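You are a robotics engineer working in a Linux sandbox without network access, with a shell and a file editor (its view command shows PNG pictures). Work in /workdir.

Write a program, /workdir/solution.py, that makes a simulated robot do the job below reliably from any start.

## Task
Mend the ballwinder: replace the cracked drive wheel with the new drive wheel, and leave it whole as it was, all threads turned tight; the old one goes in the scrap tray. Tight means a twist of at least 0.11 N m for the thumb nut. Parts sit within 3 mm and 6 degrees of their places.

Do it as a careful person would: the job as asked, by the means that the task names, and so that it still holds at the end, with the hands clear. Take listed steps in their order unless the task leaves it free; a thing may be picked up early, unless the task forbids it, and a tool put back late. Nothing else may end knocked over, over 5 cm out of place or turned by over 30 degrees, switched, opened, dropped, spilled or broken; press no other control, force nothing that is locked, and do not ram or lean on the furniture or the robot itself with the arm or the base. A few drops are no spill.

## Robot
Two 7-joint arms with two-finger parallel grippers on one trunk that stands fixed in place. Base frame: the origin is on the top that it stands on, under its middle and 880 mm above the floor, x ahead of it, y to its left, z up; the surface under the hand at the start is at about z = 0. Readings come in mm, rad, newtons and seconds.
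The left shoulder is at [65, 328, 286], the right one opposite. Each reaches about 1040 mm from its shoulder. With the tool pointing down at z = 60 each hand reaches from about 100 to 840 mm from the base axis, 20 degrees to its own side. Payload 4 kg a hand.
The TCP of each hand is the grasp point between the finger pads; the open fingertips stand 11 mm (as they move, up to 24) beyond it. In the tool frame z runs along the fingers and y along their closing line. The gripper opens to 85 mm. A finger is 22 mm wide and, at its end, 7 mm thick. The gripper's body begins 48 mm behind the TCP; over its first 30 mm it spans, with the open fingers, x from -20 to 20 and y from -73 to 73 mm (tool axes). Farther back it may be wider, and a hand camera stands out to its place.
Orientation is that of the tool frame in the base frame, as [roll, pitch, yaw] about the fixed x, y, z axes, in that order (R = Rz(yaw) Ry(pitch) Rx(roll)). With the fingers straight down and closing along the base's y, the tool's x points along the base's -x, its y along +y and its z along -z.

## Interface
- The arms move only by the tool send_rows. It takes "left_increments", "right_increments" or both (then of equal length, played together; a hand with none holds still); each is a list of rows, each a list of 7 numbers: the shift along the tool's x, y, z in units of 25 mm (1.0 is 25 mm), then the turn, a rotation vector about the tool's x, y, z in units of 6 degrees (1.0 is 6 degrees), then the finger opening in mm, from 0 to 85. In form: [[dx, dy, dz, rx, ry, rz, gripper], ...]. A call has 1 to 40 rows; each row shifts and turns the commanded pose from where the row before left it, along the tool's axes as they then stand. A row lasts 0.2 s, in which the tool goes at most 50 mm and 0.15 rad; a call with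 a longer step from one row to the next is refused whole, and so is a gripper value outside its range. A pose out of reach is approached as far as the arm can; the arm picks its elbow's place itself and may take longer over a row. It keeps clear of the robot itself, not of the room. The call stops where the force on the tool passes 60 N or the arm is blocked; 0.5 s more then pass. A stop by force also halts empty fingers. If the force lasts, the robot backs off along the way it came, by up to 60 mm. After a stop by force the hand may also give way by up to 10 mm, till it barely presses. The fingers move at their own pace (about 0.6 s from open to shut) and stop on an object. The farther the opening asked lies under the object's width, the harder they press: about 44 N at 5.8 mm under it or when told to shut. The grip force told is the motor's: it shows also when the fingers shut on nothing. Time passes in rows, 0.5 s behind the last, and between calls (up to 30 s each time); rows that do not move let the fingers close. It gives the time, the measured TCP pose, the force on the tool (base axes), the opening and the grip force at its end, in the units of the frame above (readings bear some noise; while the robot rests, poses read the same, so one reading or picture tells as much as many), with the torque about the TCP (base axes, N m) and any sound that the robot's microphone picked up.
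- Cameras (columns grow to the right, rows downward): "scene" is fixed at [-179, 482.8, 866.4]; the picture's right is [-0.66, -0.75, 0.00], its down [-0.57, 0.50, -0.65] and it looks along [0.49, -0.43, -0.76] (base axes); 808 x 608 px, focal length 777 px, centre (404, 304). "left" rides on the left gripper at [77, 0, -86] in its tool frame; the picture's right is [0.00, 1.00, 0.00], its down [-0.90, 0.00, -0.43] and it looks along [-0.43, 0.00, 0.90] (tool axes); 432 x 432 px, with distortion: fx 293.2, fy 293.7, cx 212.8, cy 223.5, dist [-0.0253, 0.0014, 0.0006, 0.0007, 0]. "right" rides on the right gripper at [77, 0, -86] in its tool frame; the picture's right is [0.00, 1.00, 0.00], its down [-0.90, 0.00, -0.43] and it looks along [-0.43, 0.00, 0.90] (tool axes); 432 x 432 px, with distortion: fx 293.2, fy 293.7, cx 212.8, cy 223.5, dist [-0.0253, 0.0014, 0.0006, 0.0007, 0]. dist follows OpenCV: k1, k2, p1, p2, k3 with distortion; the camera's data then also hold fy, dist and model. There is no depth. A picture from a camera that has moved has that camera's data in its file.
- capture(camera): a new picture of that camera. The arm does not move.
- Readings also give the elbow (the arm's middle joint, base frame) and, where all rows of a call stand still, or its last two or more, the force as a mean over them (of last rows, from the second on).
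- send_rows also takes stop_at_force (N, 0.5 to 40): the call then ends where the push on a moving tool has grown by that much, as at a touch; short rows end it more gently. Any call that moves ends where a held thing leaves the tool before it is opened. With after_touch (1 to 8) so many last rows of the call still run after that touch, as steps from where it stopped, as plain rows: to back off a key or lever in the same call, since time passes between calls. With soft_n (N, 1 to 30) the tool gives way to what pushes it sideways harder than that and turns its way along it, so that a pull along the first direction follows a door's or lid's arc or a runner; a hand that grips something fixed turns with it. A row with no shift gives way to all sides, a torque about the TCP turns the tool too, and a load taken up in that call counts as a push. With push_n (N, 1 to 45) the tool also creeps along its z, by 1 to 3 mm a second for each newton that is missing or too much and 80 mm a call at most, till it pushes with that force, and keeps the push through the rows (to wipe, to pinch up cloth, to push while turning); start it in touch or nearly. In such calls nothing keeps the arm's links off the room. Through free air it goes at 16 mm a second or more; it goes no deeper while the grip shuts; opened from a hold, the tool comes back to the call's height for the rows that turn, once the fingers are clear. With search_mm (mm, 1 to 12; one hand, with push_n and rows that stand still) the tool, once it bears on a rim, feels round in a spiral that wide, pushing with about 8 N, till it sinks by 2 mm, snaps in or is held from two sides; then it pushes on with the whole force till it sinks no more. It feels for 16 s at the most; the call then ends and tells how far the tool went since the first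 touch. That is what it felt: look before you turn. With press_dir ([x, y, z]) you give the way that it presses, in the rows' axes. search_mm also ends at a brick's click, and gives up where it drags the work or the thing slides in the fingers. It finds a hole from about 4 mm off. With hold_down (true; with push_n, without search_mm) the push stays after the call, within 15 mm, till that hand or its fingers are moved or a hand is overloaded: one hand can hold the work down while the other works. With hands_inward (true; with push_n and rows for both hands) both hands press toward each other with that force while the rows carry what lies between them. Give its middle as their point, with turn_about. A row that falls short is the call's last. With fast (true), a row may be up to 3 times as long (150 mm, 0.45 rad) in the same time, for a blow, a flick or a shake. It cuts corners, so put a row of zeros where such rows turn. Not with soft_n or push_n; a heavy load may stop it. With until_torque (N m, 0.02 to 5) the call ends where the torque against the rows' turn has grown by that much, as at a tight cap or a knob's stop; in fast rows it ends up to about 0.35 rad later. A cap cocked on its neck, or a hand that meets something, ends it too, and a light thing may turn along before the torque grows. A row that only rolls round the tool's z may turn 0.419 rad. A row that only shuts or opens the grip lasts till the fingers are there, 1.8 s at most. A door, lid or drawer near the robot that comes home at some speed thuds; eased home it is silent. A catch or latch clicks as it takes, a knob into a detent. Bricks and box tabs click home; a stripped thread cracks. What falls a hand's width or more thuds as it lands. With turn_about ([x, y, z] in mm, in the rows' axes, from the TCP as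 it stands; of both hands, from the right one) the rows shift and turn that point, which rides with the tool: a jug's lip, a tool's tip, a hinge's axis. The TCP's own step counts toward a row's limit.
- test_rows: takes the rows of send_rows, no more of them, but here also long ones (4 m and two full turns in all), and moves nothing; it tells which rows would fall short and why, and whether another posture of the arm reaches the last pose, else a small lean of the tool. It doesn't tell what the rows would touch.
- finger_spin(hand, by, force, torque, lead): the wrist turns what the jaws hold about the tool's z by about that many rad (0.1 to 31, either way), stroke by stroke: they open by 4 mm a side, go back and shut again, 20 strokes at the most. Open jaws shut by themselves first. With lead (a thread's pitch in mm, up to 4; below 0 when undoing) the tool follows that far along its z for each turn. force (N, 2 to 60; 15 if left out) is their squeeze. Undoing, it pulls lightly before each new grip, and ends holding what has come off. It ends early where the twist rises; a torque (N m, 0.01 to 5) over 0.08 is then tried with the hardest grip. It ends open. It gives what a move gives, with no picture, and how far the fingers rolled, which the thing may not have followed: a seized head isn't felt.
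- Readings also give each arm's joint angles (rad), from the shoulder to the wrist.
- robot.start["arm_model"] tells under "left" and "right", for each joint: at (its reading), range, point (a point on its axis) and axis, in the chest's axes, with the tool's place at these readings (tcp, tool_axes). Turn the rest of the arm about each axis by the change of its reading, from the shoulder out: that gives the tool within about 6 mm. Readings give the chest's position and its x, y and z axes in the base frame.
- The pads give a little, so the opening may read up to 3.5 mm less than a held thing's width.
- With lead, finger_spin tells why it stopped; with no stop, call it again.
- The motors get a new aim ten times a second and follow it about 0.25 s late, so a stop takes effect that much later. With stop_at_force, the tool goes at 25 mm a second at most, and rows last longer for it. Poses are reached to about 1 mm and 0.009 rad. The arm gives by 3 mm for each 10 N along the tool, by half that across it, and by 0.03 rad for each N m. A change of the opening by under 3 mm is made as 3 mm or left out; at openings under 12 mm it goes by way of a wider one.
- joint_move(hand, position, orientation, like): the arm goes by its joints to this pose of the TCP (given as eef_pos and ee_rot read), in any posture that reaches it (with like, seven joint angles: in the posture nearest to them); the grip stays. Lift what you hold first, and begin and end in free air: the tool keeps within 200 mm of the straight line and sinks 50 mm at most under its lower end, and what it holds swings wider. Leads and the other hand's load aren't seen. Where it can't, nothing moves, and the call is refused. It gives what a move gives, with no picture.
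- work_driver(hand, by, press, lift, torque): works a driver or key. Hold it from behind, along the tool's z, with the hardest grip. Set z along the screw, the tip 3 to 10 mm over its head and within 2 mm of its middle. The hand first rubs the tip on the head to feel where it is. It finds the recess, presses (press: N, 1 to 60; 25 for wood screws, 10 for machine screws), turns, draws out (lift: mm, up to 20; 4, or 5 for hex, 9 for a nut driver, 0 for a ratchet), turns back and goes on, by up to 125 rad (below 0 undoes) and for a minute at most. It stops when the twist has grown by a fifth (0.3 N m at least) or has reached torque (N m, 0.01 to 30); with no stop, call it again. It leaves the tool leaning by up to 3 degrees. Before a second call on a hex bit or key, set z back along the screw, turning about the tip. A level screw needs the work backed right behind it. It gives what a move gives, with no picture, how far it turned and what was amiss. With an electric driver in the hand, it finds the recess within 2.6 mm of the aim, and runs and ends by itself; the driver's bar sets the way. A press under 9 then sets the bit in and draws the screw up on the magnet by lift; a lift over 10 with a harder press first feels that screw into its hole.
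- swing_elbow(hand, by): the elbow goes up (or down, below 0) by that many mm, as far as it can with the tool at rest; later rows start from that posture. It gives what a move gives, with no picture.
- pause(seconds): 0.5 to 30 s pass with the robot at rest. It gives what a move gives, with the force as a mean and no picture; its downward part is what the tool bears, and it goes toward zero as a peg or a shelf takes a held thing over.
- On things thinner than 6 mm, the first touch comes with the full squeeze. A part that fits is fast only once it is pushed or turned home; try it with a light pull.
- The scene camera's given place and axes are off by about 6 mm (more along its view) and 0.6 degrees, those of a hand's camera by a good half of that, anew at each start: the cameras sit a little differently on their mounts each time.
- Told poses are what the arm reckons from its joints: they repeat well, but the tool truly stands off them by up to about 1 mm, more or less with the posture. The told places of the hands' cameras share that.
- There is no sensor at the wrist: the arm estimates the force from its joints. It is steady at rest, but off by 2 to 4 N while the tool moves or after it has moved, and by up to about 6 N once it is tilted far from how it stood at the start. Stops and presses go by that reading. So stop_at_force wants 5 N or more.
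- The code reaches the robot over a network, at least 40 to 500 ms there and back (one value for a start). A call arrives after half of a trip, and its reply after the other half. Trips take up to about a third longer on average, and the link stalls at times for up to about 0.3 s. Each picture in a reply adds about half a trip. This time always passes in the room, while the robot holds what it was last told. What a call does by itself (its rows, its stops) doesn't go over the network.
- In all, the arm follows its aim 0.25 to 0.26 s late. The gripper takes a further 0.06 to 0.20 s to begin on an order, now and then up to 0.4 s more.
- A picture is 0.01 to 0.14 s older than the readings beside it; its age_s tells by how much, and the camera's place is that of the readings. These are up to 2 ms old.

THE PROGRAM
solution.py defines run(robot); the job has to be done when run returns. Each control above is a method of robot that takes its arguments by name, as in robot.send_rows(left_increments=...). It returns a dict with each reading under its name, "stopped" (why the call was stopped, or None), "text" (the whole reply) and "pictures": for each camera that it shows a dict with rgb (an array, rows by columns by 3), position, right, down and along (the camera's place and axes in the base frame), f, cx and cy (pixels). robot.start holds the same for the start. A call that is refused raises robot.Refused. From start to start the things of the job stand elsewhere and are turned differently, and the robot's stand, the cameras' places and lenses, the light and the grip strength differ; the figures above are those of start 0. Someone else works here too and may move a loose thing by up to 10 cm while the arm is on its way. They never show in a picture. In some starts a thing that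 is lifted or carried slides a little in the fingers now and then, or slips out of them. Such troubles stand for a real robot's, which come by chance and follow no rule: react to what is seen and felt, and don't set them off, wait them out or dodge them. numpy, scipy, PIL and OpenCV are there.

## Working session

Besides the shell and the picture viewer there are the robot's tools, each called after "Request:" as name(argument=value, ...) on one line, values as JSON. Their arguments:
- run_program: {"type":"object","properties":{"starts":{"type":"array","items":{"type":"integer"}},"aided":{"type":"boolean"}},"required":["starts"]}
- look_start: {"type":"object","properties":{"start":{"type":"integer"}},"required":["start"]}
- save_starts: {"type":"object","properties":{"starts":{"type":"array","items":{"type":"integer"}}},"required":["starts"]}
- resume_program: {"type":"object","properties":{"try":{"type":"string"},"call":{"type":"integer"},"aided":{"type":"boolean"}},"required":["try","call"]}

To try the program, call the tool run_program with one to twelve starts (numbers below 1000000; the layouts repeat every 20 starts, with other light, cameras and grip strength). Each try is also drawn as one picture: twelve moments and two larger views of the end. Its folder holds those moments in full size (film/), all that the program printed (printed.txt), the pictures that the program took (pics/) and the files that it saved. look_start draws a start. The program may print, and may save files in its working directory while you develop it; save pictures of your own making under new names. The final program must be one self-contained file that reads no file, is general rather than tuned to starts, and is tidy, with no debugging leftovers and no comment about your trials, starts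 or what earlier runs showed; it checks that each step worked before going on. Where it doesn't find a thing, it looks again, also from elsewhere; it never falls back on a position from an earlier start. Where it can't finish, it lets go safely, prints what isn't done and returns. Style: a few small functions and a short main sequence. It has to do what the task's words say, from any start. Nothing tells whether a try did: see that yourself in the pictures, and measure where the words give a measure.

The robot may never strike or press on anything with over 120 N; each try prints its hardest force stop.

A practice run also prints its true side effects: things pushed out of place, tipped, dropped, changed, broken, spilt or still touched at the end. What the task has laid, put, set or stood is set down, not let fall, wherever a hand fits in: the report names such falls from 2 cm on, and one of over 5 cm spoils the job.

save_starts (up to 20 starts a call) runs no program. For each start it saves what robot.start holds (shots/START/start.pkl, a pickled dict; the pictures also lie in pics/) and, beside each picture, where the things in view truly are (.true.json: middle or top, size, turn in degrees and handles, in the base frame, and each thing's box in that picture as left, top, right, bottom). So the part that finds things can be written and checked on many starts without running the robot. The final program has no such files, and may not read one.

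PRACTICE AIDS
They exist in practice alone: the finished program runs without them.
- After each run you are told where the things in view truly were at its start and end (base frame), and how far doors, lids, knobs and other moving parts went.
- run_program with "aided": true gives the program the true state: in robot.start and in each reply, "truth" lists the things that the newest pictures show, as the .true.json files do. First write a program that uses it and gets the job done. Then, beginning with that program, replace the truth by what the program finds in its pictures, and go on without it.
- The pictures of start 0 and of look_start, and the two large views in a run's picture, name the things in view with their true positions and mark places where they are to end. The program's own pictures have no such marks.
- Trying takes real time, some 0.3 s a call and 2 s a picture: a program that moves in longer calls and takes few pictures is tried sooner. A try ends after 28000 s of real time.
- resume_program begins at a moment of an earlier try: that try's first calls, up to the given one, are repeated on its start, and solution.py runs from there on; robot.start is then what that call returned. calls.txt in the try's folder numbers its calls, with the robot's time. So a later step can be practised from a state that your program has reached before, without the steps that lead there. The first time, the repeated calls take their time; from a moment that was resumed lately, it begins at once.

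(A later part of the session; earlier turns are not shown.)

```bash
cd /workdir && ls && cat build.sh && wc -l src/*.py && cat src/a_head.py src/b_shapes.py
```

```text
G.pkl
G1.pkl
M.pkl
M1.pkl
M2.pkl
__pycache__
alt.py
build.sh
chk.py
dv.py
ex1.py
ex2.py
ex3.py
ex4.py
ex5.py
ex6.py
ex7.py
ex8.py
geo.py
geo2.py
geo3.py
geo4.py
lg.sh
lib0.py
mont.py
my
pics
pm.py
runs
sf.py
shots
sl.py
solution.py
src
src_018
st.py
start0
summ.py
t1.py
t2.py
t3.py
t4.py
t5.py
t6.py
#!/bin/bash
cd /workdir
if [ "$1" = final ]; then cat src/[a-f]_*.py > solution.py; else cat src/[a-f]_*.py src/z_dev.py > solution.py; fi
python3 -m py_compile solution.py && wc -l solution.py
   73 src/a_head.py
  135 src/b_shapes.py
  180 src/c_vision.py
   51 src/d_find.py
  138 src/e_hand.py
  485 src/f_job.py
   82 src/z_dev.py
 1144 total
"""Mend the ballwinder: strip it, scrap the cracked wheel, fit the new one, build it up again.

Lengths are in mm and angles in degrees. A pose is a 4 x 4 matrix. A part's own frame has its
origin at the foot of the bore that goes over the spindle or the post, and its z along that bore.
"""
import copy
from collections import namedtuple

import cv2
import numpy as np
from scipy.spatial.transform import Rotation


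# ---------------------------------------------------------------- poses

def pose(xyz=(0, 0, 0), turn=(0, 0, 0)):
    """The pose with this origin and this rotation vector."""
    matrix = np.eye(4)
    matrix[:3, :3] = cv2.Rodrigues(np.radians(np.array(turn, float)))[0]
    matrix[:3, 3] = xyz
    return matrix


def upright(x=0, y=0, z=0, yaw=0):
    return pose((x, y, z), (0, 0, yaw))


def nudged(matrix, step):
    """The pose shifted by step[:3] and turned by step[3:] about its origin, in the outer axes."""
    result = matrix.copy()
    result[:3, :3] = pose(turn=step[3:])[:3, :3] @ matrix[:3, :3]
    result[:3, 3] += step[:3]
    return result


def shifted(matrix, x=0, y=0, z=0):
    return pose((x, y, z)) @ matrix


def inverse(matrix):
    return np.linalg.inv(matrix)


def apply(matrix, points):
    return np.asarray(points, float) @ matrix[:3, :3].T + matrix[:3, 3]


def yaw_of(matrix):
    return np.degrees(np.arctan2(matrix[1, 0], matrix[0, 0]))


def tilt_of(matrix):
    return np.degrees(np.arccos(np.clip(matrix[2, 2], -1, 1)))


def turn_between(first, second):
    """The rotation vector, in the first pose's axes, that leads to the second."""
    return Rotation.from_matrix(first[:3, :3].T @ second[:3, :3]).as_rotvec(degrees=True)


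def apart(first, second):
    return np.linalg.norm(first[:2, 3] - second[:2, 3])


def wrapped(angle):
    return (angle + 180) % 360 - 180


def pointing_down(xyz, yaw, tilt=0):
    """A tool pose with the fingers down; the camera stands on the side opposite to yaw."""
    return upright(*xyz, yaw) @ pose(turn=(0, 180 + tilt, 0))


# ---------------------------------------------------------------- shapes

Piece = namedtuple("Piece", "points shade")  # a convex solid, and the shade that it stands out in


def lathe(*profile, x=0, y=0):
    """Points round an upright axis, from (radius, height) pairs."""
    rings = []
    for radius, z in profile:
        angle = np.linspace(0, 2 * np.pi, 64 if radius > 20 else 32, endpoint=False)
        rings.append(np.c_[x + radius * np.cos(angle), y + radius * np.sin(angle), 0 * angle + z])
    return np.vstack(rings)


def slab(first, last, z0, z1):
    """Points round a plate along x. Each end is given as (x, half width, radius of its corners)."""
    points = np.vstack([lathe((corner, 0), x=x + inward * corner, y=side * (half - corner))
                        for (x, half, corner), inward in ((first, 1), (last, -1)) for side in (-1, 1)])
    rim = points[cv2.convexHull(points[:, :2].astype(np.float32), returnPoints=False).ravel(), :2]
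    return np.vstack([np.c_[rim, np.full(len(rim), z)] for z in (z0, z1)])


BOARD = 12        # height of the repair board's face
TRAY_FLOOR = 4    # above the board
POST = 77         # from the spindle to the cone's post
POST_TOP = 88     # height of both above the board
PITCH = 1.0       # of the spindle's thread
FINGERTIP = 23.5  # how far the closed fingers reach beyond the TCP


class Thing:
    """A thing of the job: its shape, how it is gripped, its seat on the base, and where it is now."""

    def __init__(self, name, shape, repeat=0, seat=None, pinch=None, width=0, berth=None):
        self.name, self.shape, self.seat, self.width = name, shape, seat, width
        self.repeat = repeat  # the turn after which it looks the same; 0 for a round thing
        self.pinch = pinch    # where the fingertips go, in its own frame
        self.berth = berth    # where it is best laid aside, in the board's frame
        self.pose = None

    @property
    def clearance(self):
        """How far the hand rises from its grip to be clear of the thing and to have a good view of it."""
        return max(55, max(piece.points[:, 2].max() for piece in self.shape) - self.pinch[2] + 15)


def wheel(name):
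    return Thing(name, [Piece(lathe((59.1, 11.9)), "light"), Piece(lathe((5.3, 26)), "hole"),
                        Piece(lathe((65, 0), (65, 11)), None), Piece(lathe((15, 0), (15, 26)), None)],
                 seat=upright(z=26), pinch=(0, 0, 14.5), width=29.3, berth=upright(280, -60))


class Bench:
    """All the things of the job."""

    def __init__(self):
        self.base = Thing("base", [
            Piece(slab((-80, 72, 22), (150, 72, 22), 5.5, 18), "green"),
            Piece(lathe((5, 20), (5, 75), (3, POST_TOP)), None),
            Piece(lathe((12, 20), (12, 52), x=POST), None),
            Piece(lathe((5, 52), (5, POST_TOP), x=POST), None),
            Piece(lathe((13, 20), (13, 119), x=130, y=50), None)], repeat=360)
        self.tray = Thing("scrap tray", [
            Piece(np.vstack([slab((-86, 86, 10), (86, 86, 10), 0, 1),
                             slab((-90, 90, 12), (90, 90, 12), 23, 26)]), "red")], repeat=90)
        self.old_wheel, self.new_wheel = wheel("cracked wheel"), wheel("new wheel")
        self.bridge = Thing("bridge", [
            Piece(slab((-56.2, 15.8, 14.5), (56.4, 15.8, 9.5), 0, 10), "green"),
            Piece(lathe((5.3, 10), x=-POST / 2), "hole"), Piece(lathe((5.3, 10), x=POST / 2), "hole")],
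            repeat=180, seat=upright(POST / 2, 0, 52), pinch=(0, 0, 2), width=32, berth=upright(90, -145))
        self.cone = Thing("cone", [
            Piece(lathe((29.3, 1.6), (29.3, 4.3)), "red"),
            Piece(lathe((15.8, 10), (12.6, 84.7), (8.9, 90)), "red")],
            seat=upright(POST, 0, 62), pinch=(0, 0, 42), width=29.2, berth=upright(-148, -145))
        self.crank = Thing("crank", [
            Piece(slab((-12.1, 11.4, 6), (45.6, 8.1, 6.5), 0, 12), "dark"),
            Piece(lathe((5.2, 12), (8.2, 41.7), (6.6, 50), x=37.2), "yellow"),
            Piece(lathe((5.3, 11.7)), "hole")],
            repeat=360, seat=upright(z=62), pinch=(23, 0, 3), width=20.3, berth=upright(0, -145, 0, 180))
        self.nut = Thing("thumb nut", [
            Piece(lathe((14, 14), (14, 22.9)), "yellow"),
            Piece(lathe((7, 0), (7, 14)), "yellow")],
            seat=upright(z=75), pinch=(0, 0, 11), width=28, berth=upright(-83, -145))
        self.things = [self.base, self.tray, self.old_wheel, self.new_wheel,
                       self.bridge, self.cone, self.crank, self.nut]
        self.board = None  # the winder's first pose, which the free places on the board are reckoned from

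    def known(self, *left_out):
        """The shapes and poses of the things whose place is known."""
        return [(thing.shape, thing.pose) for thing in self.things
                if thing.pose is not None and thing not in left_out]

    def around(self, *left_out):
        """Those of them that can hide another thing from above."""
        return self.known(self.tray, *left_out)

    def seat_of(self, thing):
        return self.base.pose @ thing.seat

    def on_winder(self, thing):
        return thing.seat is not None and thing.pose is not None and apart(thing.pose, self.seat_of(thing)) < 6

    def laid_aside(self, thing):
        """Does it stand on the board, or, the cracked wheel, in the tray?"""
        if thing is self.old_wheel:
            return self.tray.pose is not None and apart(thing.pose, self.tray.pose) < 30
        return thing.pose[2, 3] < BOARD + 1

    def free_place(self, thing):
        """The free place on the board that is nearest to the thing's berth."""
        steps = sorted(((x, y, 0) for x in range(-150, 151, 15) for y in (0, 25)), key=np.linalg.norm)
        places = [self.board @ shifted(thing.berth, *step) for step in steps]
        body = np.vstack([piece.points for piece in thing.shape])
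        overlaps = self.overlap(np.array([apply(place, body) for place in places]), 14, thing)
        return places[int(np.argmin(np.maximum(overlaps, 1)))]

    def move_base(self, where):
        """Take a new pose of the base for true, for the parts on it as well."""
        motion = where @ inverse(self.base.pose)
        for thing in [thing for thing in self.things if self.on_winder(thing)] + [self.base]:
            thing.pose = motion @ thing.pose

    def overlap(self, points, margin, *left_out):
        """How far the deepest of the points (sets x points x 3) lies under the tops of the things."""
        cell, corner = 2, np.array([-100, -800])
        tops = np.full((800, 450), BOARD, np.float32)
        solids = [apply(where, piece.points) for shape, where in self.known(*left_out) for piece in shape]
        for solid in sorted(solids, key=lambda solid: solid[:, 2].max()):
            cells = np.round((solid[:, :2] - corner) / cell).astype(np.int32)
            cv2.fillConvexPoly(tops, cv2.convexHull(cells), float(solid[:, 2].max()))
        tops = cv2.dilate(tops, cv2.getStructuringElement(cv2.MORPH_ELLIPSE, (margin + 1, margin + 1)))
        cells = np.clip(np.round((points[..., :2] - corner) / cell).astype(int), 0, (449, 799))
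        return np.max(tops[cells[..., 1], cells[..., 0]] - points[..., 2], axis=-1)
```

```bash
cd /workdir && cat src/c_vision.py src/d_find.py
```

```text
# ---------------------------------------------------------------- seeing

EDGE_FLOOR = {"red": 0.008, "green": 0.003, "yellow": 0.006, "light": 0.06, "dark": 0.03, "hole": 0.04}
Outline = namedtuple("Outline", "points normals shades")


def finger_solids(opening):
    """The fingers and their links as convex solids in the tool frame."""
    half, tip = opening / 2, np.interp(opening, (30, 50, 70, 85), (FINGERTIP, 22, 17, 11))
    finger = [(11, half - 0.5, tip), (11, half + 8, tip), (11, half - 0.5, tip - 39),
              (10, half + 18, tip - 12), (14, half + 24, tip - 39)]
    link = [(15, half + 3, tip - 36), (15, half + 30, tip - 32), (21, half / 2 + 3, -48), (21, 78, -48)]
    return [np.array([(front * x, side * y, z) for x, y, z in section for front in (-1, 1)])
            for section in (finger, link) for side in (-1, 1)]


class Mount:
    """Where a hand's camera sits in the tool frame: as told, and a correction in the camera's axes."""

    def __init__(self, picture, tool):
        camera = pose(picture["position"])
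        axes = np.column_stack([picture[key] for key in ("right", "down", "along")])
        camera[:3, :3] = Rotation.from_matrix(axes).as_matrix()
        self.told, self.correction = inverse(tool) @ camera, np.zeros(6)

    def pose(self):
        return self.told @ pose(self.correction[:3], self.correction[3:])


class View:
    """One picture of a hand's camera, with the pose of the tool and the opening of its fingers."""

    def __init__(self, picture, tool, opening, mount):
        self.tool, self.opening, self.mount = tool, opening, mount
        self.focal = np.array([picture["f"], picture.get("fy", picture["f"])])
        self.centre = np.array([picture["cx"], picture["cy"]])
        self.distortion = picture.get("dist", np.zeros(5))
        rgb = cv2.GaussianBlur(np.asarray(picture["rgb"], np.float32), (0, 0), 0.7)
        self.size = np.array(rgb.shape[1::-1])
        red, green, blue = rgb.transpose(2, 0, 1)
        total = red + green + blue + 40
        light = total / cv2.GaussianBlur(total, (0, 0), 8)
        self.shades = {"red": (red - green) / total, "green": (green - np.maximum(red, blue)) / total,
                       "yellow": (np.minimum(red, green) - blue) / total,
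                       "light": light, "dark": -light, "hole": -light}
        steps = np.sqrt(np.abs(cv2.Sobel(np.log(cv2.GaussianBlur(rgb, (0, 0), 0.7) + 15), -1, 0, 1)).sum(axis=2))
        self.shades["crease"] = steps - cv2.blur(steps, (1, 13))

    def project(self, points):
        local = apply(inverse(self.tool @ self.mount.pose()), points)
        flat = np.clip(local[..., :2] / np.maximum(local[..., 2:], 1), -2.5, 2.5)
        x, y = flat[..., 0], flat[..., 1]
        k1, k2, p1, p2 = self.distortion[:4]
        r2 = x * x + y * y
        bent = flat * (1 + k1 * r2 + k2 * r2 * r2)[..., None]
        bent[..., 0] += 2 * p1 * x * y + p2 * (r2 + 2 * x * x)
        bent[..., 1] += 2 * p2 * x * y + p1 * (r2 + 2 * y * y)
        return bent * self.focal + self.centre

    def sample(self, shade, pixels):
        flat = pixels.astype(np.float32).reshape(len(pixels), -1, 2)
        values = cv2.remap(self.shades[shade], flat, None, cv2.INTER_LINEAR, borderMode=cv2.BORDER_REPLICATE)
        return values.reshape(pixels.shape[:-1])

    def clear(self, pixels):
        """Which pixels lie in the picture and beside the gripper."""
        free = np.all((pixels > 4) & (pixels < self.size - (5, 26)), axis=-1)
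        for solid in finger_solids(self.opening):
            free &= ~covered(pixels, self.project(apply(self.tool, solid)), 3)
        return free


def hull_of(pixels):
    """A convex outline: the indices of its corners, and the sides and outward normals from them on."""
    order = cv2.convexHull(pixels.astype(np.float32), returnPoints=False).ravel()
    sides = np.roll(pixels[order], -1, axis=0) - pixels[order]
    lengths = np.linalg.norm(sides, axis=1) + 1e-9
    return order, lengths, sides[:, ::-1] * (1, -1) / lengths[:, None]


def covered(pixels, corners, margin):
    order, _, normals = hull_of(corners)
    within = pixels @ normals.T < np.sum(corners[order] * normals, axis=1) + margin
    return within.all(axis=-1) & (len(order) > 2)


def likeness(first, second, shape, hold):
    """How well the creases across a thing in the fingers agree in two pictures: near 0 if it has slid."""
    pixels = np.mgrid[0:first.size[0]:2, 0:first.size[1]].reshape(2, -1).T
    inside = [covered(pixels, first.project(apply(first.tool @ hold, piece.points)), 2) for piece in shape]
    pixels = pixels[np.any(inside, axis=0)]
    columns, rows = pixels[first.clear(pixels)].T
    return np.corrcoef(first.shades["crease"][rows, columns], second.shades["crease"][rows, columns])[0, 1]


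def outline(view, shape, where, others=(), spacing=4):
    """Points on the visible silhouette of a shape (in its frame), with their normals in the picture."""
    solids = [apply(where, piece.points) for piece in shape]
    around = [apply(place, piece.points) for other, place in others for piece in other]
    drawn = [view.project(solid) for solid in solids + around]
    points, normals, shades = [], [], []
    for index, piece in enumerate(shape):
        if not piece.shade:
            continue
        order, lengths, outward = hull_of(drawn[index])
        ends = np.cumsum(lengths)
        stops = np.arange(0, ends[-1], spacing)
        side = np.searchsorted(ends, stops)
        share = (1 - (ends[side] - stops) / lengths[side])[:, None]
        rim = piece.points[order[side]] * (1 - share) + piece.points[np.roll(order, -1)[side]] * share
        world = apply(where, rim)
        pixels = view.project(world)
        seen = view.clear(pixels)
        for number, solid in enumerate(solids + around):
            same_shade = number < len(shape) and shape[number].shade == piece.shade
            if number != index:
                in_front = same_shade | (solid[:, 2].max() > world[:, 2] + 3)
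                seen &= ~(in_front & covered(pixels, drawn[number], 0 if same_shade else 2))
        points.append(rim[seen])
        normals.append(outward[side][seen])
        shades += [piece.shade] * int(seen.sum())
    return Outline(np.vstack(points), np.vstack(normals), np.array(shades, str))


def edges_near(view, line, where, reach):
    """For each outline point the pixel of the best edge within reach, and a weight (0: no edge)."""
    pixels = view.project(apply(where, line.points))
    steps = np.arange(-reach - 1.5, reach + 1.6, 0.5)
    offsets, weights = np.zeros(len(pixels)), np.zeros(len(pixels))
    for shade in set(line.shades):
        chosen = line.shades == shade
        normals = line.normals[chosen][:, None]
        across = pixels[chosen][:, None] + steps[:, None] * normals
        profile = np.mean([view.sample(shade, across + k * normals[..., ::-1] * (1, -1))
                           for k in (-1.5, 0, 1.5)], axis=0)
        fall = (profile[:, :-4] - profile[:, 4:]) / 2 / EDGE_FLOOR[shade]
        left, middle, right = fall[:, :-2], fall[:, 1:-1], fall[:, 2:]
        peaks = np.where((middle >= left) & (middle > right) & (middle > 1), middle, 0)
        best = np.argmax(peaks * np.exp(-(steps[3:-3] / reach) ** 2), axis=1)
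        row = np.arange(len(best))
        a, b, c = left[row, best], middle[row, best], right[row, best]
        offsets[chosen] = steps[3:-3][best] + 0.25 * (a - c) / np.minimum(a - 2 * b + c, -1e-6)
        weights[chosen] = np.minimum(peaks[row, best] / 3, 1)
    return pixels + np.where(weights > 0, offsets, 0)[:, None] * line.normals, weights


def adjust(views, scene, spread, reaches):
    """Find the values for which scene(values), a list of (shape, pose, hiders), fits the views.

    The values are expected to be 0 within spread. Returns them and the share of the outlines met.
    """
    spread = np.asarray(spread, float)
    values = np.zeros(len(spread))
    for reach in reaches:
        sights = []
        for number, (shape, where, others) in enumerate(scene(values)):
            for view in views:
                line = outline(view, shape, where, others)
                if len(line.points):
                    sights.append((number, view, line, *edges_near(view, line, where, reach)))
        if sum(len(sight[3]) for sight in sights) < 12:
            return values, 0.0

        def misfit(trial):
            things = scene(trial)
            return np.concatenate([np.sum((view.project(apply(things[number][1], line.points)) - found)
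                                          * line.normals, axis=1) for number, view, line, found, _ in sights])

        strength = np.concatenate([sight[4] for sight in sights])
        error = misfit(values)
        slopes = np.column_stack([(misfit(values + 0.01 * axis) - error) / 0.01 for axis in np.eye(len(values))])
        step = np.zeros(len(values))
        for width in np.geomspace(reach, max(reach / 4, 0.8), 5):
            weights = strength / (1 + ((error + slopes @ step) / width) ** 2) ** 2
            normal = slopes.T @ (slopes * weights[:, None]) + np.diag(spread ** -2)
            step = -np.linalg.solve(normal, slopes.T @ (weights * error) + values / spread ** 2)
        values = values + step
    return values, float(np.mean((strength > 0) & (np.abs(misfit(values)) < 1.5)))


LEVEL = (6, 6, 0.01, 0.01, 0.01, 6)  # the play of a thing that stands on something level


def fit_pose(views, shape, guess, others, spread=LEVEL):
    """The pose near the guess that fits the views, and the share of the outline that is met."""
    step, share = adjust(views, lambda step: [(shape, nudged(guess, step), others)], spread, (7, 4, 2.5))
    where = nudged(guess, step)
    seen, whole = (sum(len(outline(view, shape, where, hiders).points) for view in views) for hiders in (others, ()))
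    return where, share * min(1, seen / (0.4 * whole + 1))


def best_fits(view, shape, starts, offsets, others, spread=LEVEL):
    """Shift each start to where its outline has most contrast, and fit the likeliest; the best comes first."""
    hits = []
    for where in starts:
        line = outline(view, shape, where, others, spacing=7)
        if len(line.points) < 6:
            continue
        pixels = view.project(apply(where, line.points) + offsets[:, None])
        score = np.zeros(len(offsets))
        for shade in set(line.shades):
            chosen = line.shades == shade
            spots, across = pixels[:, chosen], 3 * line.normals[chosen]
            contrast = view.sample(shade, spots - across) - view.sample(shade, spots + across)
            score += np.tanh(contrast / (10 * EDGE_FLOOR[shade])).sum(axis=1)
        hits.append((score.max() / (len(line.points) + 6), shifted(where, *offsets[score.argmax()])))
    fits = [fit_pose([view], shape, where, others, spread) for _, where in sorted(hits, key=lambda hit: -hit[0])[:5]]
    return sorted(fits, key=lambda fit: -fit[1]) + [(starts[0], 0.0)]


def search(view, shape, guess, others, radius, repeat):
    """Fits of a standing shape within the radius of the guess, turned by up to half its repeat."""
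    def grid(reach, step):
        marks = np.arange(-int(reach / step), int(reach / step) + 1) * step
        return np.array([(x, y, 0) for x in marks for y in marks], float)

    turns = np.arange(-repeat / 2, repeat / 2, 6) if repeat else [0]
    starts = [nudged(guess, np.r_[tile, 0, 0, turn]) for tile in grid(radius + 31, 64) for turn in turns]
    return best_fits(view, shape, starts, grid(min(radius, 32), 4), others)


def search_fingers(view, shape, hold):
    """How a thing that has slid or swung between the pads sits in the tool frame, and how well that fits."""
    view = copy.copy(view)
    view.tool = inverse(upright(*apply(view.tool, (0, 0, FINGERTIP - 4)), yaw_of(view.tool))) @ view.tool
    starts = [pose(turn=(0, swing, 0)) @ view.tool @ hold for swing in range(-55, 56, 5)]
    offsets = np.array([(x, 0, -z) for x in range(-12, 13, 2) for z in range(0, 27, 2)], float)
    where, share = best_fits(view, shape, starts, offsets, (), (2, 0.3, 2, 0.01, 4, 0.01))[0]
    return inverse(view.tool) @ where, share
```

```bash
cd /workdir && cat src/e_hand.py && cat src/z_dev.py
```

```text
# ---------------------------------------------------------------- moving

class Mishap(Exception):
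    """A step did not work out; it can be tried again."""


class Stuck(Exception):
    """The job cannot go on."""


def grip_row(opening):
    return [0, 0, 0, 0, 0, 0, opening]


def pose_along(start, goal, share):
    between = start @ pose(turn=turn_between(start, goal) * share)
    between[:3, 3] += (goal[:3, 3] - start[:3, 3]) * share
    return between


def rows_between(start, goal, opening, stride=45):
    shift, turn = goal[:3, 3] - start[:3, 3], turn_between(start, goal)
    count = int(max(np.linalg.norm(shift) / stride, np.linalg.norm(turn) / 8.3)) + 1
    return [[*(pose_along(start, goal, index / count)[:3, :3].T @ shift / count / 25),
             *(turn / count / 6), opening] for index in range(count)]


def hand_points(opening):
    """Points on the underside of the fingers, the gripper's body and the camera, in the tool frame."""
    body = [(x, y, -48) for x in (-20, 0, 20) for y in np.linspace(-73, 73, 11)]
    wrist = [(x, y, -78) for x in (-45, -30, 30, 45) for y in np.linspace(-45, 45, 7)]
    camera = [(x, y, -68) for x in (55, 70, 85, 100) for y in np.linspace(-24, 24, 5)]
    return np.vstack([*finger_solids(opening), body, wrist, camera])


class Hand:
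    """One arm with its gripper and camera."""

    def __init__(self, robot, bench, side):
        self.robot, self.bench, self.side = robot, bench, side
        self.sign = 1 if side == "left" else -1
        self.shoulder = np.array([60, 330 * self.sign])
        self.reading, self.heard = robot.start, ""
        self.opening = 85
        self.mount = Mount(robot.start["pictures"][side], self.tool)
        self.load = None  # the thing in the fingers
        self.hold = None  # its pose in the tool frame
        self.first_view = None  # the picture of it as it was gripped

    def read(self, name):
        return np.asarray(self.reading[f"{self.side}_{name}"], float)

    @property
    def tool(self):
        where = pose(self.read("eef_pos"))
        where[:3, :3] = Rotation.from_euler("xyz", self.read("ee_rot")).as_matrix()
        return where

    def bearing(self, where):
        """Direction and distance of a pose from the shoulder."""
        x, y = where[:2, 3] - self.shoulder
        return np.degrees(np.arctan2(y, x)), np.hypot(x, y)

    def wrist_angle(self, tool):
        """About where the last joint stands at this tool pose, from the middle of its range."""
        return wrapped(yaw_of(tool) - self.bearing(tool)[0])

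    def send(self, rows, **options):
        """Play the rows; returns why they were stopped, or None."""
        self.opening = rows[-1][6]
        for first in range(0, len(rows), 40):
            batch = [[float(value) for value in row] for row in rows[first:first + 40]]
            self.reading = self.robot.send_rows(**{self.side + "_increments": batch}, **options)
            self.heard += "".join(line for line in self.reading["text"].splitlines() if "heard" in line)
            if self.load:
                self.load.pose = self.tool @ self.hold
            if self.reading["stopped"]:
                break
        return self.reading["stopped"]

    def move(self, *goals, stride=45, **options):
        stops = [self.tool, *goals]
        return self.send([row for start, goal in zip(stops, stops[1:])
                          for row in rows_between(start, goal, self.opening, stride)], **options)

    def rise(self, height, **options):
        return self.move(shifted(self.tool, z=height), **options)

    def settle(self, goal):
        """Work off what the arm's friction leaves between the tool and its goal."""
        for _ in range(3):
            if np.linalg.norm(goal[:3, 3] - self.tool[:3, 3]) < 0.45:
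                break
            self.move(pose_along(self.tool, goal, 0.7))

    def fingers(self, opening):
        self.send([grip_row(opening)])

    def travel(self, goal):
        """Go to a pose: straight up as far as needed to clear the things, across, and straight down."""
        start = self.tool
        swing = self.wrist_angle(goal) - self.wrist_angle(start)
        way = [start, goal]
        if abs(swing) > 140:
            middle = pointing_down((start[:3, 3] + goal[:3, 3]) / 2, 0)
            yaw = self.bearing(middle)[0] + 180 + self.wrist_angle(start) + swing / 2
            way.insert(1, pointing_down(middle[:3, 3], yaw))
        body = hand_points(self.load.width if self.load else max(self.opening, self.read("gripper_width")))
        if self.load:
            body = np.vstack([body] + [apply(self.hold, piece.points) for piece in self.load.shape])
        swept = [pose_along(a, b, share) for a, b in zip(way, way[1:]) for share in np.linspace(0, 1, 40)]
        points = np.array([apply(shifted(where, z=-where[2, 3]), body) for where in swept])
        height = self.bench.overlap(points, 10, self.load).max() + (25 if self.load else 10)
        way = [shifted(where, z=max(0, height - where[2, 3])) for where in way]
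        if self.move(*way, goal) or np.linalg.norm(goal[:3, 3] - self.tool[:3, 3]) > 40:
            raise Mishap(f"the {self.side} hand did not get where it was sent")

    def unwind(self, goal, like):
        """Bring the arm into the posture that it works in."""
        self.rise(max(0, 400 - self.tool[2, 3]))
        high = shifted(goal, z=400 - goal[2, 3])
        try:
            self.reading = self.robot.joint_move(
                hand=self.side, position=high[:3, 3].tolist(), like=like,
                orientation=Rotation.from_matrix(high[:3, :3]).as_euler("xyz").tolist())
        except self.robot.Refused:
            self.move(high)
        self.move(goal)

    def look(self):
        picture = self.robot.capture(camera=self.side)["pictures"][self.side]
        return View(picture, self.tool, float(self.read("gripper_width")), self.mount)

    def look_from(self, xyz, yaw, tilt=0):
        self.travel(pointing_down(xyz, yaw, tilt))
        return self.look()




# ================= development only
import functools, pickle, traceback
np.set_printoptions(precision=1, suppress=True, linewidth=200)
TN = {"base": "ballwinder base", "scrap tray": "scrap tray", "cracked wheel": "cracked drive wheel", "new wheel": "drive wheel",
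      "bridge": "winder bridge", "cone": "winder cone", "crank": "winder crank", "thumb nut": "thumb nut"}
CEN = {"base": (35, 0, 59.5), "scrap tray": (0, 0, 13), "cracked wheel": (0, 0, 13), "new wheel": (0, 0, 13), "bridge": (0, 0, 5),
       "cone": (0, 0, 45), "crank": (16.8, 0, 25), "thumb nut": (0, 0, 11.5)}
DEV = dict(n=0, truth={}, log=open("log.txt", "w"))
_print = print
def log(*a):
    _print(*a, file=DEV["log"], flush=True)
def err(thing, where=None):
    t = DEV["truth"].get(TN[thing.name]); where = thing.pose if where is None else where
    if t is None or where is None: return "?"
    e = apply(where, CEN[thing.name]) - t["centre"]
    y = " yaw%+.1f" % ((yaw_of(where) - t["yaw"] + thing.repeat / 4) % (min(thing.repeat, 180)) - thing.repeat / 4) if thing.repeat else ""
    return "err%s%s%s" % (e, y, " TILT%d" % t["tilt"] if t["tilt"] > 2 else "")
def _look(self):
    r = self.robot.capture(camera=self.side)
    view = View(r["pictures"][self.side], self.tool, float(self.read("gripper_width")), self.mount)
    DEV["truth"] = {t["name"]: t for t in r.get("truth", []) if "centre" in t}
    DEV["n"] += 1
    pickle.dump(dict(self.reading, pictures=r["pictures"], truth=r.get("truth", []), mount=self.mount.correction.copy(), told=self.mount.told,
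                     poses={t.name: t.pose for t in self.bench.things}, load=self.load and self.load.name), open("v%03d.pkl" % DEV["n"], "wb"))
    return view
Hand.look = _look
def wrap(name, after):
    f = globals()[name]
    @functools.wraps(f)
    def g(*a, **k):
        r = f(*a, **k)
        log("%5.0f v%03d %s" % (a[0].reading["time"], DEV["n"], name), *after(r, *a, **k))
        return r
    globals()[name] = g
_fit_pose = fit_pose
def fit_pose(*a, **k):
    r = _fit_pose(*a, **k); DEV["share"] = r[1]; return r
wrap("glimpse", lambda r, h, t, v: (t.name, "%.2f" % DEV["share"], err(t)))
wrap("find", lambda r, h, t, *a: (t.name, err(t, r)))
wrap("empty_hand", lambda r, h: ())
wrap("calibrate", lambda r, h, v, ts: (np.round(h.mount.correction * (1, 1, 1, 10, 10, 10), 1), err(ts[0])))
wrap("measure_winder", lambda r, h, _: (err(h.bench.crank),))
wrap("inspect", lambda r, h, _: [err(t) for t in h.bench.things[3:]])
wrap("follow_slide", lambda r, h, v: ("SLID", h.load.name, err(h.load), "tilt %.0f" % tilt_of(h.load.pose)) if h.first_view is v else ())
wrap("take_hold", lambda r, h, t: (t.name, err(t, h.tool @ h.hold), "w", h.read("gripper_width"), h.read("gripper_force")))
wrap("lower_onto_seat", lambda r, h, d, sl: ("base", err(h.bench.base), "end", h.load.pose[:3, 3] - h.bench.seat_of(h.load)[:3, 3], h.read("contact_force")))
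wrap("screw_down", lambda r, h: ("%.2f" % r, h.read("joint angles")))
_likeness = likeness
def likeness(a, b, shape, hold):
    r = _likeness(a, b, shape, hold)
    t = [t for t in DEV["bench"].things if t.shape is shape][0]
    log("      v%03d likeness %.2f" % (DEV["n"], r), t.name, err(t)); return r
_init = Bench.__init__
def init(self): _init(self); DEV["bench"] = self
Bench.__init__ = init
_empty = empty_hand
def empty_hand(h):
    h.look(); t = DEV["thing"] or h.bench.base; tr = DEV["truth"].get(TN[t.name])
    log("   !!", t.name, "believed", t.pose is not None and t.pose[:3, 3], "tool", h.tool[:3, 3], "w", h.read("gripper_width"), "true", tr and (tr["centre"], tr["yaw"], tr["tilt"], tr["foot_top_z"]))
    _empty(h)
_persist = persist
def persist(step, h, t):
    DEV["thing"] = t; return _persist(step, h, t)
_send = Hand.send
def send(self, rows, **o):
    r = _send(self, rows, **o)
    t = [l for l in self.reading["text"].splitlines() if "heard" in l or "short" in l or "left the" in l]
    if t or (r and "as much as was asked" not in r): log("%5.0f     send" % self.reading["time"], t, r and r.split(";")[0][:110], self.load and self.load.pose[:3, 3])
    return r
Hand.send = send
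_run = run
def run(robot):
    try: _run(robot)
    except Exception:
        log(traceback.format_exc()); _print(traceback.format_exc().splitlines()[-1])
    for n, t in DEV["truth"].items():
        if n in TN.values(): log("END", n, t["centre"], t["yaw"], t["tilt"], t["foot_top_z"])
def print(*a):
    log("   >>", *a)
    if "Once more" in str(a[0]) or "Not " in str(a[0]) or "Error" in str(a[0]) or "Stuck" in str(a[0]) or "Mishap" in str(a[0]): _print(*a)
```

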